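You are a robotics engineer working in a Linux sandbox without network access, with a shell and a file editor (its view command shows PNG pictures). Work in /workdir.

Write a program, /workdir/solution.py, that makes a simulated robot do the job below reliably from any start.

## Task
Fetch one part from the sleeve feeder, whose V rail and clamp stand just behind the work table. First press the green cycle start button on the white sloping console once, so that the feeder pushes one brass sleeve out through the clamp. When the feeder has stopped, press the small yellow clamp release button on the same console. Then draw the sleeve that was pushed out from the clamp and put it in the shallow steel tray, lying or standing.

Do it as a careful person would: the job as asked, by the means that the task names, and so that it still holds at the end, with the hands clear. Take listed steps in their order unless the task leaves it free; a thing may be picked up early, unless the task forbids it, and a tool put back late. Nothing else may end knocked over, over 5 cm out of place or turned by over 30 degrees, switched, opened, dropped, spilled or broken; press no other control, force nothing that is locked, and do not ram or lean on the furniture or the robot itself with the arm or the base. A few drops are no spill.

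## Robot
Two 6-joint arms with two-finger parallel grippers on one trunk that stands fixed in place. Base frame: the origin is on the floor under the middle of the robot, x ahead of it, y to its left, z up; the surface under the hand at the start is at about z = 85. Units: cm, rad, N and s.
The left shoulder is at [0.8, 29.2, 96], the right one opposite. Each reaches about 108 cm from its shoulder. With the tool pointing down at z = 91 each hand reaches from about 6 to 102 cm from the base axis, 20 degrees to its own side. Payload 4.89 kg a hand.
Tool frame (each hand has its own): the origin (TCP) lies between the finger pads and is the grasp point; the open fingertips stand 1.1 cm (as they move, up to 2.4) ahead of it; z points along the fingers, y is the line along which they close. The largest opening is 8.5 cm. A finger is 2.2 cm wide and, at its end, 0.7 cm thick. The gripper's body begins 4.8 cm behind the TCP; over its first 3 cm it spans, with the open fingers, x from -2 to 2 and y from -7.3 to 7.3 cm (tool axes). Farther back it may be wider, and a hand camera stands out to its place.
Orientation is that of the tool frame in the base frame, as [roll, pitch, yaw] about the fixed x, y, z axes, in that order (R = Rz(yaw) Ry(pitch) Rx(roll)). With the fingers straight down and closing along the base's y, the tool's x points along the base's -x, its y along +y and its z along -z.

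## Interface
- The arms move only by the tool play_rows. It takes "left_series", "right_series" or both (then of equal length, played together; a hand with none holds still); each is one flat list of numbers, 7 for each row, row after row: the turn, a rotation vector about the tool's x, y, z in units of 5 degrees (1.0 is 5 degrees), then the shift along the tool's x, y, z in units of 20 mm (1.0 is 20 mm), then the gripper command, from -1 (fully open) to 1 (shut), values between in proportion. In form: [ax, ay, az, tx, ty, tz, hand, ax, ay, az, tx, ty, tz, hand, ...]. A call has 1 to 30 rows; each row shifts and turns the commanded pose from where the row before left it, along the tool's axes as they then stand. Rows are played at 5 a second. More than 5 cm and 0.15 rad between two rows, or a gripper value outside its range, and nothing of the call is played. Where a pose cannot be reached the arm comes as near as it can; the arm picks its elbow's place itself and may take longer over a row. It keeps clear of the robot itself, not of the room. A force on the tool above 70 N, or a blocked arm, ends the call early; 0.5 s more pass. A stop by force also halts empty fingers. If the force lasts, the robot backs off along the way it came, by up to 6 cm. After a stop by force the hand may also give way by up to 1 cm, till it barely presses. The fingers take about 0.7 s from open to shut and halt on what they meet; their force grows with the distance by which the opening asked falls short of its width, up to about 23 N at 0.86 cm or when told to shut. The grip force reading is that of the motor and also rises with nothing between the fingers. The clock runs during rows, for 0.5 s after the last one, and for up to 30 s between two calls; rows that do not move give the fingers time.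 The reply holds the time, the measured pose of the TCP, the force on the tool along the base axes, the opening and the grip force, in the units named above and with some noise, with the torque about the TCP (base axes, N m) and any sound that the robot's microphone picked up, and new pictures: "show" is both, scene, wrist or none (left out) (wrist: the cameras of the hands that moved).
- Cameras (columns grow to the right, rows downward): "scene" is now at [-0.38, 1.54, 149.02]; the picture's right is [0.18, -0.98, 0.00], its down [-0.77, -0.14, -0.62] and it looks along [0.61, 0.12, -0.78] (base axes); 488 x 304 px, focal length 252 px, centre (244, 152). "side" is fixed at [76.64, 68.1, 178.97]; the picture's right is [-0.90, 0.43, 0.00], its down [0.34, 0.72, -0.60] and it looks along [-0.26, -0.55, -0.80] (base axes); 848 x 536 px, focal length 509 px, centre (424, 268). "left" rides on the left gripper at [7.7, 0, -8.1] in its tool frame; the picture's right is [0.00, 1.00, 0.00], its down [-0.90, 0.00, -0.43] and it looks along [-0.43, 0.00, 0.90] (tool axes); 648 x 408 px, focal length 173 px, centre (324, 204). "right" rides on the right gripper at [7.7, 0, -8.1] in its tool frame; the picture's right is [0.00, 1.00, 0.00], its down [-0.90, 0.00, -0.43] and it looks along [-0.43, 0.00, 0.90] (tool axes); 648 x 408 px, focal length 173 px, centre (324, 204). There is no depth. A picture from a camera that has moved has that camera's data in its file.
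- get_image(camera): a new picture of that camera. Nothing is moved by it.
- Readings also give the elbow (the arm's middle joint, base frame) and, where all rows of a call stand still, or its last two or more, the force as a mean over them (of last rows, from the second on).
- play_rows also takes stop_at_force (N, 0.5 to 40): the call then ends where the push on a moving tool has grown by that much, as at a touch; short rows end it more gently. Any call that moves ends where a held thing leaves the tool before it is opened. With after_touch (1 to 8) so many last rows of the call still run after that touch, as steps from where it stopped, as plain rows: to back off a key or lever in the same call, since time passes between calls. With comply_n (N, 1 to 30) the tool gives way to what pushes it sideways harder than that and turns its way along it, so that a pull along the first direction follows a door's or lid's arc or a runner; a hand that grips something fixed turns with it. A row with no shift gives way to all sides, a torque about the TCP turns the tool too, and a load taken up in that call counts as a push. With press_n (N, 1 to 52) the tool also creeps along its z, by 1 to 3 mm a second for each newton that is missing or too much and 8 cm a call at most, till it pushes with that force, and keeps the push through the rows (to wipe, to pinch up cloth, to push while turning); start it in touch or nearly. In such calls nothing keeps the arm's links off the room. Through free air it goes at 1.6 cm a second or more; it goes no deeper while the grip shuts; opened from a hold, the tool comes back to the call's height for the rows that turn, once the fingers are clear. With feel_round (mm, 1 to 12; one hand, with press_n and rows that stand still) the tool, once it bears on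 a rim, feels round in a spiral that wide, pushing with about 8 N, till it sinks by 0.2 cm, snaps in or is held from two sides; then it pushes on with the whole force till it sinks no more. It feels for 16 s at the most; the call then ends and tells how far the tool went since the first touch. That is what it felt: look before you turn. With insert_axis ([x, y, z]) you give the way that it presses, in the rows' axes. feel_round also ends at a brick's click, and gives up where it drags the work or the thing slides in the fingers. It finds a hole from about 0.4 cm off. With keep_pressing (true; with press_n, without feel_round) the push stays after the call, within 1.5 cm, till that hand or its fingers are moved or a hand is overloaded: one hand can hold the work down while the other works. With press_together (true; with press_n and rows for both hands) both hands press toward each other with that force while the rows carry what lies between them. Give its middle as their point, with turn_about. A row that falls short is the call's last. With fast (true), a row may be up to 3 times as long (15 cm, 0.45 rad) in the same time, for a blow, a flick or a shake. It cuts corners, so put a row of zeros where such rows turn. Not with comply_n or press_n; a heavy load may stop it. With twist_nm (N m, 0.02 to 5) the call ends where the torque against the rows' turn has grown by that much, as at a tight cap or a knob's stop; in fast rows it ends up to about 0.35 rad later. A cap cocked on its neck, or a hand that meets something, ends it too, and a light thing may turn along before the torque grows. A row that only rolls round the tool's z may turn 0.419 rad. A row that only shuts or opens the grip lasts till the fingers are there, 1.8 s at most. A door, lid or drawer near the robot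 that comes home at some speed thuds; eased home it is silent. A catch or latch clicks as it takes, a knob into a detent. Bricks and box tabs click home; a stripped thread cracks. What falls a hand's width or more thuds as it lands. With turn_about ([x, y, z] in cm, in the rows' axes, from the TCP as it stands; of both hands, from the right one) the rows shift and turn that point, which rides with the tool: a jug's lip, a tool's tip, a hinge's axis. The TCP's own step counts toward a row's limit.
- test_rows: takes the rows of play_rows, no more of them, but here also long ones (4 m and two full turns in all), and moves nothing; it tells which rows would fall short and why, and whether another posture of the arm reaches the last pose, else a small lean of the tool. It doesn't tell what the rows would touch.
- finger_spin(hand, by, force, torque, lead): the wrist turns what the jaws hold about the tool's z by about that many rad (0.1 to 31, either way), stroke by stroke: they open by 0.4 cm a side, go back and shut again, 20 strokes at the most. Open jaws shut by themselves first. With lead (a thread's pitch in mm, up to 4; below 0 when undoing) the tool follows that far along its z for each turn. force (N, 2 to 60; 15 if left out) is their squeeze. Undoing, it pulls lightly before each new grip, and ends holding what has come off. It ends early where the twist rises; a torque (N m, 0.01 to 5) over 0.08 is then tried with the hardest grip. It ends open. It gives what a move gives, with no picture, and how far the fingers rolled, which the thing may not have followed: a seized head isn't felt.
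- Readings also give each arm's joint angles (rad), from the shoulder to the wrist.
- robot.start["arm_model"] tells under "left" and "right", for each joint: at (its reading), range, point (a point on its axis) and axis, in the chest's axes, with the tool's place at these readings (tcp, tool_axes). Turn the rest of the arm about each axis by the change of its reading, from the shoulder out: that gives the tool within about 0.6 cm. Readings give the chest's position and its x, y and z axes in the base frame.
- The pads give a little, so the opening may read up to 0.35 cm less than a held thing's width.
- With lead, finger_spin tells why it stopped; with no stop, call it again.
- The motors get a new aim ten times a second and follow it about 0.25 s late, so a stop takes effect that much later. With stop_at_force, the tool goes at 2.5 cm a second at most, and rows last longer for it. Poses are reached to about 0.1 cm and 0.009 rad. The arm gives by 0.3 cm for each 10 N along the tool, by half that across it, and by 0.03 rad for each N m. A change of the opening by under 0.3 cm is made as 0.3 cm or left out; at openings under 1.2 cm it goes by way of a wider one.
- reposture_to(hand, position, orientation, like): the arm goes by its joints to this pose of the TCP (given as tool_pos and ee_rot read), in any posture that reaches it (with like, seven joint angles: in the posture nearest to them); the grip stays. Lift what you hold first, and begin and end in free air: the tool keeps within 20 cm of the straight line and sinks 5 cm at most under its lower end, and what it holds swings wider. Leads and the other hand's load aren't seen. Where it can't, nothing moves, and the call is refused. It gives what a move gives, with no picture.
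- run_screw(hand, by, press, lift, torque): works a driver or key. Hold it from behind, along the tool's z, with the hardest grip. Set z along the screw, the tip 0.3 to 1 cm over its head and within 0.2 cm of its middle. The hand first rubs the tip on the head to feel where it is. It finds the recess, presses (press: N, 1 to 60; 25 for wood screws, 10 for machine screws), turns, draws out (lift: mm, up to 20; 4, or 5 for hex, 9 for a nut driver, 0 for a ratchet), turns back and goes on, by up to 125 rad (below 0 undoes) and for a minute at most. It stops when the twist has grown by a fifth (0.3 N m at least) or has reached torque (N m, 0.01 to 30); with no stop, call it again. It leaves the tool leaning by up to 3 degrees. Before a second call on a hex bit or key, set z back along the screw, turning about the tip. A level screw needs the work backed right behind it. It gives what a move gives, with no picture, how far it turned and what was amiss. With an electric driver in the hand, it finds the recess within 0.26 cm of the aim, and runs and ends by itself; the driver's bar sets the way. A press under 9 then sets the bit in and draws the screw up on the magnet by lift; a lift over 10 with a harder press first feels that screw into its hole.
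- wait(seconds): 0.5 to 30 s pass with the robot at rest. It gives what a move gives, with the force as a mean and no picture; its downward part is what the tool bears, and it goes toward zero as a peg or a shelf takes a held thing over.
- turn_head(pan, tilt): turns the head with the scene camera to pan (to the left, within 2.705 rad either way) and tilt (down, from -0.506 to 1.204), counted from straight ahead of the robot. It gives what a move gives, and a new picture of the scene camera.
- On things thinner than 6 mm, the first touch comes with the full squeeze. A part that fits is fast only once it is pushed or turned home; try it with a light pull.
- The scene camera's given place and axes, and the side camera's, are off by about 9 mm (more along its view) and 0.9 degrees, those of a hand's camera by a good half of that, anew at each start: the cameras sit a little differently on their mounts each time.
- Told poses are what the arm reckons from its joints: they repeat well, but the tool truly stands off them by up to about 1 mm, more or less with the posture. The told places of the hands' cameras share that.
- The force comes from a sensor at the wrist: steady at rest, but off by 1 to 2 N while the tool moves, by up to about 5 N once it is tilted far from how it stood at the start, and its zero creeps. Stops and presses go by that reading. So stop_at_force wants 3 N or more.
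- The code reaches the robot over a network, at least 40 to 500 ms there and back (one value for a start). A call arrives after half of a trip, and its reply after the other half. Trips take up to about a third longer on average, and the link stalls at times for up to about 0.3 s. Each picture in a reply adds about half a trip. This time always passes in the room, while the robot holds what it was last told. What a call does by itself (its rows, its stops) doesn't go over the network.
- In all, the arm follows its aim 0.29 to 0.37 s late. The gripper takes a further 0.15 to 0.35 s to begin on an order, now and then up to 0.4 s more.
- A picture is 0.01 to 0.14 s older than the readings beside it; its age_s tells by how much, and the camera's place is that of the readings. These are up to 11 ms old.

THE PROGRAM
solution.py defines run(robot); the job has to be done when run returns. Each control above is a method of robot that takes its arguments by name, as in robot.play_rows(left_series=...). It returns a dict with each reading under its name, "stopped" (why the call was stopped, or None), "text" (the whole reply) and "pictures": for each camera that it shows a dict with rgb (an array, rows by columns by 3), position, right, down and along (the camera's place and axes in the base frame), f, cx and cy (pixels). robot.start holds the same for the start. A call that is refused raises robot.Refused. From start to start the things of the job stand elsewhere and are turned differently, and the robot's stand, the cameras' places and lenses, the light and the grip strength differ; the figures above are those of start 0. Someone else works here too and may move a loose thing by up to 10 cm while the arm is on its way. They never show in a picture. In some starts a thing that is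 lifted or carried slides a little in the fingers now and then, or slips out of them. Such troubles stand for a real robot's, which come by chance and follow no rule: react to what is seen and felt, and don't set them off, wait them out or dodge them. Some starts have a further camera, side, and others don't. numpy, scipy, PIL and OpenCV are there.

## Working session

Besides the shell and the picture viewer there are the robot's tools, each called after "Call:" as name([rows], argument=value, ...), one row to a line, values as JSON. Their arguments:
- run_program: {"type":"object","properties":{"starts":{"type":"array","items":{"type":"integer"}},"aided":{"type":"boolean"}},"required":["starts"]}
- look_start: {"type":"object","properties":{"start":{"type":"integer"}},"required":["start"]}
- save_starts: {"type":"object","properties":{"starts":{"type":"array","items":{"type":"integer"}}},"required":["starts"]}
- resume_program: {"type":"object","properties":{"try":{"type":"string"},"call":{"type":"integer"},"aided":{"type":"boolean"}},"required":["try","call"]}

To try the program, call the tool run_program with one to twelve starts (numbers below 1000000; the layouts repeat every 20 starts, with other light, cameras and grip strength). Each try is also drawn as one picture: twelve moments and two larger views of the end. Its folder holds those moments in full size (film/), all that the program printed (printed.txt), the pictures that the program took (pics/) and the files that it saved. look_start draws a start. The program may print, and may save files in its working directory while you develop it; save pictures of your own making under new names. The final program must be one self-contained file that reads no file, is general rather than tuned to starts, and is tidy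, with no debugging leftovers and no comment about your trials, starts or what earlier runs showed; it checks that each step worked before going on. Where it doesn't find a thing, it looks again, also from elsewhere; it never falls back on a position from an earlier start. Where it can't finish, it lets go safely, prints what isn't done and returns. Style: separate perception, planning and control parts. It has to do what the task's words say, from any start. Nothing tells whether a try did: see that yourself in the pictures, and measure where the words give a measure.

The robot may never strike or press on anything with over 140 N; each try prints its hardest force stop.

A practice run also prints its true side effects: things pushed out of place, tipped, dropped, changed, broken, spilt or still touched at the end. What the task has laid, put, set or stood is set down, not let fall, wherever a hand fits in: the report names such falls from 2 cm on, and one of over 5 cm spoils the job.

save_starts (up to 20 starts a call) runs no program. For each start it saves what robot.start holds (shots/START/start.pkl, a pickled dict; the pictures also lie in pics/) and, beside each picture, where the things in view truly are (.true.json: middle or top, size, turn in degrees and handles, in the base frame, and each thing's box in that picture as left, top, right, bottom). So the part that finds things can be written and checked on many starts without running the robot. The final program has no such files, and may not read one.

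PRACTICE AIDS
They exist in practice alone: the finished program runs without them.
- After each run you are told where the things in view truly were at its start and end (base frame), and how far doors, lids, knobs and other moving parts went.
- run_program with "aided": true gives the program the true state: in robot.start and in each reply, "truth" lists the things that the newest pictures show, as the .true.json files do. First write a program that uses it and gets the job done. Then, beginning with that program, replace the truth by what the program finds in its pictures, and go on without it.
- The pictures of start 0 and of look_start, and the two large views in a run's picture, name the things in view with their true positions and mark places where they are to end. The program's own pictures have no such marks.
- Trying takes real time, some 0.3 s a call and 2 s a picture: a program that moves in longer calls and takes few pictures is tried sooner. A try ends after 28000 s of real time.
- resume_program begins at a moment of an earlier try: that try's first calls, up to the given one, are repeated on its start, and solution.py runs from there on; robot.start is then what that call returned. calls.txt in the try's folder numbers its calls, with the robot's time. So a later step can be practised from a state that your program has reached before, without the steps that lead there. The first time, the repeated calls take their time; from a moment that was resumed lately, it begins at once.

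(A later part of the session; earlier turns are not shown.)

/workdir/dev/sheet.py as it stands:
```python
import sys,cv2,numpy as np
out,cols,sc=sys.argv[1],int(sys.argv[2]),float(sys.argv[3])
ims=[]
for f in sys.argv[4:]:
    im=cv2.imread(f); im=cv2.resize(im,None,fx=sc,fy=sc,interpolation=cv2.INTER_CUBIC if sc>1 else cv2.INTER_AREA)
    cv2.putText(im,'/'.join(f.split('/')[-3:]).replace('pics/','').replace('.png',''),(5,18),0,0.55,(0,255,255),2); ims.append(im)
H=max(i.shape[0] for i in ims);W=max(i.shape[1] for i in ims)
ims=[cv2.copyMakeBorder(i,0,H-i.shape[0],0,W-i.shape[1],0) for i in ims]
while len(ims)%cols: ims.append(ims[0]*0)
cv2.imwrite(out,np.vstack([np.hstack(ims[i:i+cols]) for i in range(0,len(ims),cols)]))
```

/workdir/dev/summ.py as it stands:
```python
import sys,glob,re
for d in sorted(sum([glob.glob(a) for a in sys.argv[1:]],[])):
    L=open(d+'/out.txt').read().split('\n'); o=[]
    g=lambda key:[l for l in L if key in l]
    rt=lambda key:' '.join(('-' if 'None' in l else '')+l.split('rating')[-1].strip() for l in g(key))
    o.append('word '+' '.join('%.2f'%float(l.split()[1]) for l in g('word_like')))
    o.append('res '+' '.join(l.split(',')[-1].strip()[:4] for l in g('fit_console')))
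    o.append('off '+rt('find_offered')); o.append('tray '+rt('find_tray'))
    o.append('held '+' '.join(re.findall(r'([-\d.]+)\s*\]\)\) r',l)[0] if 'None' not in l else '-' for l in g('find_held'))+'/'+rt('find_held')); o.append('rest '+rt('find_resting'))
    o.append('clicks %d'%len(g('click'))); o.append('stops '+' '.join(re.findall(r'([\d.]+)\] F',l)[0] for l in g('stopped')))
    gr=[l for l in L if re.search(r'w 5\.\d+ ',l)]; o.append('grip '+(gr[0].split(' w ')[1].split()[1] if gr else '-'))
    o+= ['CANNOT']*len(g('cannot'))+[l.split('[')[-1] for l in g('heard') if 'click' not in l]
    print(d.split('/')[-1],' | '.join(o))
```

Call:
run_program(starts=[42,50,53,20], aided=true)

```text
start 42: the program ran to its end; ended at 147 s after 94 calls; force stops 0; side effects: none; picture: runs/016_start42/film.png
truly, at the start (base frame, cm): cycle start button middle [92.5, -1.8, 95.8], slid to -0.0 (shut 0.0, open 0.4); clamp release button middle [92.5, -17.0, 95.8], slid to -0.0 (shut 0.0, open 0.4); brass sleeve middle [103.5, 33.3, 104.8], turned -180.0 degrees; blank tray top [45.6, -17.1, 85.4], turned 178.0 degrees; gauge plunger middle [71.0, -46.0, 105.2], slid to -0.0 (shut 0.0, open 5.2); steel tray middle [45.6, -17.1, 86.1], turned 178.0 degrees; turned brass sleeve middle [67.0, 13.0, 88.3], turned 20.0 degrees; cleaning cloth middle [71.0, -27.0, 85.3], its own corners [[64.3, -21.1, 85.1], [64.2, -21.7, 85.3], [64.6, -21.6, 85.4], [64.9, -21.2, 85.6]], 27% lying open; parts scale tare button middle [62.9, -11.5, 86.9], slid to -0.0 (shut 0.0, open 0.2); offcut tin middle [66.0, -58.5, 88.0], turned -90.0 degrees
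truly, at the end (base frame, cm): cycle start button middle [92.5, -1.8, 95.8], slid to -0.0 (shut 0.0, open 0.4); clamp release button middle [92.5, -17.0, 95.8], slid to -0.0 (shut 0.0, open 0.4); brass sleeve middle [45.7, -17.1, 88.1], turned 44.0 degrees; blank tray top [45.6, -17.1, 85.4], turned 178.0 degrees; steel tray middle [45.6, -17.1, 86.1], turned 178.0 degrees; parts scale tare button middle [62.9, -11.5, 86.9], slid to -0.0 (shut 0.0, open 0.2); gauge plunger middle [71.0, -46.0, 105.2], slid to -0.0 (shut 0.0, open 5.2); cleaning cloth middle [71.0, -27.0, 85.3], its own corners [[64.3, -21.1, 85.1], [64.2, -21.7, 85.3], [64.6, -21.6, 85.4], [64.9, -21.2, 85.6]], 27% lying open
truly, parts that move: cycle start button slides from 0 (shut) to 4 (open) mm: -0 at the start, -0 to -0 on the way, -0 at the end; clamp release button slides from 0 (shut) to 4 (open) mm: -0 at the start, -0 to -0 on the way, -0 at the end; gauge plunger slides from 0 (shut) to 52 (open) mm: -0 at the start, -0 to -0 on the way, -0 at the end; parts scale tare button slides from 0 (shut) to 2 (open) mm: -0 at the start, -0 to -0 on the way, -0 at the end; clamp pad slides from 0 (shut) to 8 (open) mm: 0 at the start, 0 to 3.5 on the way, 0 at the end; slide back button slides from 0 (shut) to 4 (open) mm: -0 at the start, -0 to -0 on the way, -0 at the end; slide out button slides from 0 (shut) to 4 (open) mm: -0 at the start, -0 to -0 on the way, -0 at the end; clamp button slides from 0 (shut) to 4 (open) mm: -0 at the start, -0 to -0 on the way, -0 at the end
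Done: the sleeve is in the tray.

start 50: the program ran to its end; ended at 108 s after 80 calls; force stops 0; side effects: none; picture: runs/016_start50/film.png
truly, at the start (base frame, cm): cycle start button middle [92.5, 8.2, 95.8], slid to -0.0 (shut 0.0, open 0.4); clamp release button middle [92.5, -7.0, 95.8], slid to -0.0 (shut 0.0, open 0.4); brass sleeve middle [103.5, 43.3, 104.8], turned 180.0 degrees; blank tray top [42.9, 2.2, 85.4], turned -114.0 degrees; gauge plunger middle [71.0, -36.0, 105.2], slid to -0.0 (shut 0.0, open 5.2); steel tray middle [42.9, 2.2, 86.1], turned -114.0 degrees; turned brass sleeve middle [67.0, 23.0, 88.3], turned 20.0 degrees; cleaning cloth middle [71.0, -17.0, 85.3], its own corners [[64.3, -11.1, 85.1], [64.2, -11.7, 85.3], [64.6, -11.6, 85.4], [64.9, -11.2, 85.6]], 27% lying open; parts scale tare button middle [62.9, -1.5, 86.9], slid to -0.0 (shut 0.0, open 0.2)
truly, at the end (base frame, cm): cycle start button middle [92.5, 8.2, 95.8], slid to -0.0 (shut 0.0, open 0.4); clamp release button middle [92.5, -7.0, 95.8], slid to -0.0 (shut 0.0, open 0.4); brass sleeve middle [42.9, 1.9, 88.1], turned 23.0 degrees; blank tray top [42.9, 2.2, 85.4], turned -114.0 degrees; steel tray middle [42.9, 2.2, 86.1], turned -114.0 degrees; parts scale tare button middle [62.9, -1.5, 86.9], slid to -0.0 (shut 0.0, open 0.2); gauge plunger middle [71.0, -36.0, 105.2], slid to -0.0 (shut 0.0, open 5.2); cleaning cloth middle [71.0, -17.0, 85.3], its own corners [[64.3, -11.1, 85.1], [64.2, -11.7, 85.3], [64.6, -11.6, 85.4], [64.9, -11.2, 85.6]], 27% lying open; parts scale middle [71.5, 4.0, 85.9], turned -90.0 degrees
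truly, parts that move: cycle start button slides from 0 (shut) to 4 (open) mm: -0 at the start, -0 to -0 on the way, -0 at the end; clamp release button slides from 0 (shut) to 4 (open) mm: -0 at the start, -0 to -0 on the way, -0 at the end; gauge plunger slides from 0 (shut) to 52 (open) mm: -0 at the start, -0 to -0 on the way, -0 at the end; parts scale tare button slides from 0 (shut) to 2 (open) mm: -0 at the start, -0 to -0 on the way, -0 at the end; slide back button slides from 0 (shut) to 4 (open) mm: -0 at the start, -0 to -0 on the way, -0 at the end; slide out button slides from 0 (shut) to 4 (open) mm: -0 at the start, -0 to -0 on the way, -0 at the end; clamp button slides from 0 (shut) to 4 (open) mm: -0 at the start, -0 to -0 on the way, -0 at the end; ram back button slides from 0 (shut) to 4 (open) mm: -0 at the start, -0 to -0 on the way, -0 at the end
Done: the sleeve is in the tray.

start 53: the program ran to its end; ended at 127 s after 76 calls; force stops 0; side effects: none; picture: runs/016_start53/film.png
truly, at the start (base frame, cm): cycle start button middle [87.5, -1.8, 95.8], slid to -0.0 (shut 0.0, open 0.4); clamp release button middle [87.5, -17.0, 95.8], slid to -0.0 (shut 0.0, open 0.4); brass sleeve middle [98.5, 33.3, 104.8], turned -180.0 degrees; blank tray top [39.5, 2.7, 85.4], turned -25.0 degrees; steel tray middle [39.5, 2.7, 86.1], turned -25.0 degrees; turned brass sleeve middle [62.0, 13.0, 88.3], turned 20.0 degrees
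truly, at the end (base frame, cm): cycle start button middle [87.5, -1.8, 95.8], slid to -0.0 (shut 0.0, open 0.4); clamp release button middle [87.5, -17.0, 95.8], slid to -0.0 (shut 0.0, open 0.4); brass sleeve middle [39.6, 2.7, 88.1], turned 21.0 degrees; blank tray top [39.5, 2.7, 85.4], turned -25.0 degrees; steel tray middle [39.5, 2.7, 86.1], turned -25.0 degrees; parts scale tare button middle [57.9, -11.5, 86.9], slid to -0.0 (shut 0.0, open 0.2); gauge plunger middle [66.0, -46.0, 105.2], slid to -0.0 (shut 0.0, open 5.2); parts scale middle [66.5, -6.0, 85.9], turned -90.0 degrees; turned brass sleeve middle [62.0, 13.0, 88.3], turned 20.0 degrees; cleaning cloth middle [66.0, -27.0, 85.3], its own corners [[59.3, -21.1, 85.1], [59.2, -21.7, 85.3], [59.6, -21.6, 85.4], [59.9, -21.2, 85.6]], 27% lying open
truly, parts that move: cycle start button slides from 0 (shut) to 4 (open) mm: -0 at the start, -0 to -0 on the way, -0 at the end; clamp release button slides from 0 (shut) to 4 (open) mm: -0 at the start, -0 to -0 on the way, -0 at the end; gauge plunger slides from 0 (shut) to 52 (open) mm: -0 at the start, -0 to -0 on the way, -0 at the end; clamp pad slides from 0 (shut) to 8 (open) mm: 0 at the start, 0 to 3.5 on the way, 0 at the end; slide back button slides from 0 (shut) to 4 (open) mm: -0 at the start, -0 to -0 on the way, -0 at the end; slide out button slides from 0 (shut) to 4 (open) mm: -0 at the start, -0 to -0 on the way, -0 at the end; clamp button slides from 0 (shut) to 4 (open) mm: -0 at the start, -0 to -0 on the way, -0 at the end; parts scale tare button slides from 0 (shut) to 2 (open) mm: -0 at the start, -0 to -0 on the way, -0 at the end
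Done: the sleeve is in the tray.

start 20: the program ran to its end; ended at 135 s after 76 calls; force stops 0; side effects: none; picture: runs/016_start20/film.png
truly, at the start (base frame, cm): cycle start button middle [82.5, 3.2, 95.8], slid to -0.0 (shut 0.0, open 0.4); clamp release button middle [82.5, -12.0, 95.8], slid to -0.0 (shut 0.0, open 0.4); brass sleeve middle [93.5, 38.3, 104.8], turned -180.0 degrees; blank tray top [33.5, 27.1, 85.4], turned 91.0 degrees; gauge plunger middle [61.0, -41.0, 105.2], slid to -0.0 (shut 0.0, open 5.2)
truly, at the end (base frame, cm): cycle start button middle [82.5, 3.2, 95.8], slid to -0.0 (shut 0.0, open 0.4); clamp release button middle [82.5, -12.0, 95.8], slid to -0.0 (shut 0.0, open 0.4); brass sleeve middle [33.7, 26.8, 88.1], turned 40.0 degrees; blank tray top [33.5, 27.1, 85.4], turned 91.0 degrees; steel tray middle [33.5, 27.1, 86.1], turned 91.0 degrees; gauge plunger middle [61.0, -41.0, 105.2], slid to -0.0 (shut 0.0, open 5.2); turned brass sleeve middle [57.0, 18.0, 88.3], turned 20.0 degrees; parts scale tare button middle [52.9, -6.5, 86.9], slid to -0.0 (shut 0.0, open 0.2); parts scale middle [61.5, -1.0, 85.9], turned -90.0 degrees; turned brass sleeve middle [64.4, 30.0, 88.9], turned -27.0 degrees; press lever middle [70.7, -67.6, 114.8], turned to -0.0 degrees (shut 0.0, open 80.0); turned brass sleeve middle [68.5, 17.0, 88.3], turned 67.0 degrees; pocket tray middle [60.5, 37.5, 85.8], turned -90.0 degrees; press ram middle [69.0, -63.0, 103.0], slid to 0.0 (shut 0.0, open 3.6)
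truly, parts that move: cycle start button slides from 0 (shut) to 4 (open) mm: -0 at the start, -0 to -0 on the way, -0 at the end; clamp release button slides from 0 (shut) to 4 (open) mm: -0 at the start, -0 to -0 on the way, -0 at the end; gauge plunger slides from 0 (shut) to 52 (open) mm: -0 at the start, -0 to -0 on the way, -0 at the end; press lever turns from 0 (shut) to 80 (open) degrees: -0 at the start, -0 to -0 on the way, -0 at the end; press ram slides from 0 (shut) to 36 (open) mm: 0 at the start, 0 to 0 on the way, 0 at the end; parts scale tare button slides from 0 (shut) to 2 (open) mm: -0 at the start, -0 to -0 on the way, -0 at the end; slide back button slides from 0 (shut) to 4 (open) mm: -0 at the start, -0 to -0 on the way, -0 at the end; clamp pad slides from 0 (shut) to 8 (open) mm: 0 at the start, 0 to 3.5 on the way, 0 at the end
Done: the sleeve is in the tray.
```

```bash
cd /workdir; python dev/summ.py 'runs/016_*'; sed -n '/FALSE/,$p' runs/016_start42/out.txt | cut -c1-210; for s in 50 53 20; do grep -h "FALSE\|find_tray" runs/016_start$s/out.txt | cut -c1-120; echo; done; python dev/sheet.py dev/s.png 2 1.0 $(for s in 42 50 53 20; do ls runs/016_start$s/pics/*left.png | tail -3 | head -1; done)
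```

```text
016_start20 word 0.46 0.94 0.94 | res 0.09 | off 1.09 1.11 | tray 0.98 0.56 0.89 0.98 | held 0.02 -0.01/0.87 0.79 | rest 0.56 | clicks 2 | stops 88.49 | grip 39.3
016_start42 word 0.49 0.92 0.92 | res 0.08 | off 1.07 1.12 | tray 0.97 0.64 0.97 0.98 | held 0.18 0.23/0.88 0.89 | rest 0.71 | clicks 2 | stops 87.77 | grip 31.9 | CANNOT | CANNOT | CANNOT | CANNOT | CANNOT | CANNOT | CANNOT | CANNOT | CANNOT
016_start50 word 0.39 0.87 0.87 | res 0.09 | off 1.13 1.15 | tray 0.95 0.76 0.95 0.99 | held 0.04 0.02/0.94 0.84 | rest 0.53 | clicks 2 | stops 88.08 | grip 23.4 | CANNOT | CANNOT
016_start53 word 0.46 0.94 0.93 | res 0.12 | off 1.08 1.14 | tray 0.98 0.64 0.84 0.98 | held 0.48 0.51/0.71 0.80 | rest 0.56 | clicks 2 | stops 87.73 | grip 26.0
FALSE TRAY Tray(centre=array([ 44.99, -27.17,  85.4 ]), yaw=np.float64(-0.029999999999999104))
91.0 travel play_rows left [97.96, 24.5, 108.09] F [1.1, -0.1, -0.9] w 8.48 0.0  
94.8 feel play_rows left [103.96, 24.39, 104.57] F [1.1, 0.0, -1.1] w 8.48 0.1  
97.5 set_opening play_rows left [103.95, 24.37, 104.61] F [1.1, 0.0, -1.0] w 5.36 31.9  
101.9 feel play_rows left [104.08, 18.35, 104.55] F [1.4, -0.1, -1.3] w 5.36 32.1  
105.9 travel play_rows left [89.08, 18.35, 108.02] F [0.6, 0.8, -6.8] w 5.36 31.5  
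    cannot follow [ 44.62 -24.95  86.05] left hand would fall short: row 6, 7, 8, 9, 10, 11 (row 6: joint 3 at its end (1 is at the shoulder); short by 0.9 cm and 0.052 rad; another posture of the arm reaches t
    cannot follow [ 45.21 -24.93  86.05] left hand would fall short: row 3, 4, 5, 6, 7, 8, 9, 10, 11, 12, 13, 14, 15, 16 (row 3: joint 5, 6 at its end (1 is at the shoulder); short by 3.4 cm and 0.192 rad; anot
    cannot follow [ 44.06 -25.12  86.05] left hand would fall short: row 6, 7, 8 (row 6: joint 3 at its end (1 is at the shoulder); short by 0.9 cm and 0.052 rad; another posture of the arm reaches the last pos
113.8 travel play_rows left [57.24, -17.0, 107.99] F [-0.5, 1.3, -3.1] w 5.28 29.4  
    find_held_sleeve Sleeve(mouth=([ 1.18, -0.  , -0.76]), axis=([-0.98,  0.  ,  0.18])) rating 0.88
    find_tray Tray(centre=([ 45.69, -17.17,  85.4 ]), yaw=np.float64(-0.039999999999999106)) rating 0.64
    cannot follow [ 45.2  -15.18  86.01] left hand would fall short: row 1, 2, 3 (row 1: joint 3 at its end (1 is at the shoulder); short by 2.7 cm and 0.227 rad; another posture of the arm reaches the last pos
    cannot follow [ 45.73 -15.12  86.01] left hand would fall short: row 1, 2, 3, 4 (row 1: joint 3 at its end (1 is at the shoulder); short by 2.3 cm and 0.367 rad; another posture of the arm reaches the last 
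    cannot follow [ 44.7  -15.37  86.01] left hand would fall short: row 1 (row 1: joint 3 at its end (1 is at the shoulder); short by 7.9 cm and 0.192 rad; another posture of the arm reaches the last pose)
119.4 travel play_rows left [57.37, -6.07, 108.03] F [-0.2, 1.2, -2.8] w 5.28 29.3  
    find_held_sleeve Sleeve(mouth=([ 1.14, -0.  , -0.75]), axis=([-0.97,  0.  ,  0.23])) rating 0.89
    find_tray Tray(centre=([ 45.69, -17.17,  85.4 ]), yaw=np.float64(-0.039999999999999106)) rating 0.97
    cannot follow [ 45.19 -15.16  86.09] left hand would fall short: row 1, 2, 3 (row 1: the arm is stretched; short by 1.6 cm and 0.105 rad; another posture of the arm reaches the last pose)
    cannot follow [ 45.73 -15.1   86.09] left hand would fall short: row 1, 2, 3, 4 (row 1: the arm is stretched; short by 3.4 cm and 0.209 rad; another posture of the arm reaches the last pose)
    cannot follow [ 44.69 -15.35  86.09] left hand would fall short: row 1 (row 1: the arm is stretched; short by 1.5 cm and 0.087 rad; another posture of the arm reaches the last pose)
127.2 travel play_rows left [44.12, -15.95, 93.67] F [1.0, -0.5, -4.0] w 5.28 29.5  
131.0 feel play_rows left [44.24, -15.66, 89.13] F [1.0, -0.6, -5.8] w 5.28 29.4  
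133.7 feel play_rows left [44.31, -15.74, 87.77] F [1.4, -0.8, -4.0] w 5.28 29.5 stopped in row 9 (left hand): the force on the tool changed by as much as was asked; the commanded pose now lies on the row's lin
135.1 play wait left [44.26, -15.69, 87.78] F [1.0, -0.6, -5.1] w 5.28 29.2  
137.0 set_opening play_rows left [44.27, -15.7, 87.79] F [0.9, -0.5, 0.3] w 7.28 0.1  
139.5 travel play_rows left [44.29, -15.66, 107.99] F [1.1, -0.6, -0.1] w 7.28 0.1  
141.3 set_opening play_rows left [44.29, -15.66, 108.0] F [1.2, -0.6, 0.0] w 8.52 0.0  
143.3 travel play_rows left [54.04, -9.84, 109.92] F [0.5, -0.4, 0.2] w 8.52 0.1  
146.5 travel play_rows left [35.72, -22.16, 109.68] F [1.0, -0.6, 0.2] w 8.52 0.1  
    find_tray Tray(centre=([ 45.59, -17.17,  85.4 ]), yaw=np.float64(-0.039999999999999106)) rating 0.98
    find_resting_sleeve Sleeve(mouth=([ 43.33, -14.79,  88.15]), axis=([ 0.71, -0.71,  0.  ])) rating 0.71
    centre [ 45.69 -17.17  88.15] TRUE [([45.7, -17.1, 88.1], 44.0, 90)]
    find_tray Tray(centre=([43.3,  2.3, 85.4]), yaw=np.float64(1.1580972450961737)) rating 0.95
FALSE TRAY Tray(centre=array([51.14, -3.91, 85.4 ]), yaw=np.float64(1.1580972450961737))
    find_tray Tray(centre=([42.64,  2.19, 85.4 ]), yaw=np.float64(1.1380972450961737)) rating 0.76
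    find_tray Tray(centre=([42.84,  2.19, 85.4 ]), yaw=np.float64(1.1480972450961737)) rating 0.95
    find_tray Tray(centre=([42.74,  2.19, 85.4 ]), yaw=np.float64(1.1480972450961737)) rating 0.99

    find_tray Tray(centre=([39.5,  3.2, 85.4]), yaw=np.float64(-0.42269908169872344)) rating 0.98
FALSE TRAY Tray(centre=array([41.81, 12.93, 85.4 ]), yaw=np.float64(-0.42269908169872344))
    find_tray Tray(centre=([39.71,  2.93, 85.4 ]), yaw=np.float64(-0.43269908169872345)) rating 0.64
    find_tray Tray(centre=([39.61,  2.63, 85.4 ]), yaw=np.float64(-0.43269908169872345)) rating 0.84
    find_tray Tray(centre=([39.51,  2.63, 85.4 ]), yaw=np.float64(-0.44269908169872346)) rating 0.98

    find_tray Tray(centre=([34.1, 26.6, 85.4]), yaw=np.float64(-1.5707963267948966)) rating 0.98
FALSE TRAY Tray(centre=array([34.69, 36.58, 85.4 ]), yaw=np.float64(-1.5707963267948966))
    find_tray Tray(centre=([33.49, 27.08, 85.4 ]), yaw=np.float64(1.5807963267948983)) rating 0.56
    find_tray Tray(centre=([33.39, 26.88, 85.4 ]), yaw=np.float64(1.5807963267948983)) rating 0.89
    find_tray Tray(centre=([33.59, 26.98, 85.4 ]), yaw=np.float64(-1.5707963267948966)) rating 0.98
```

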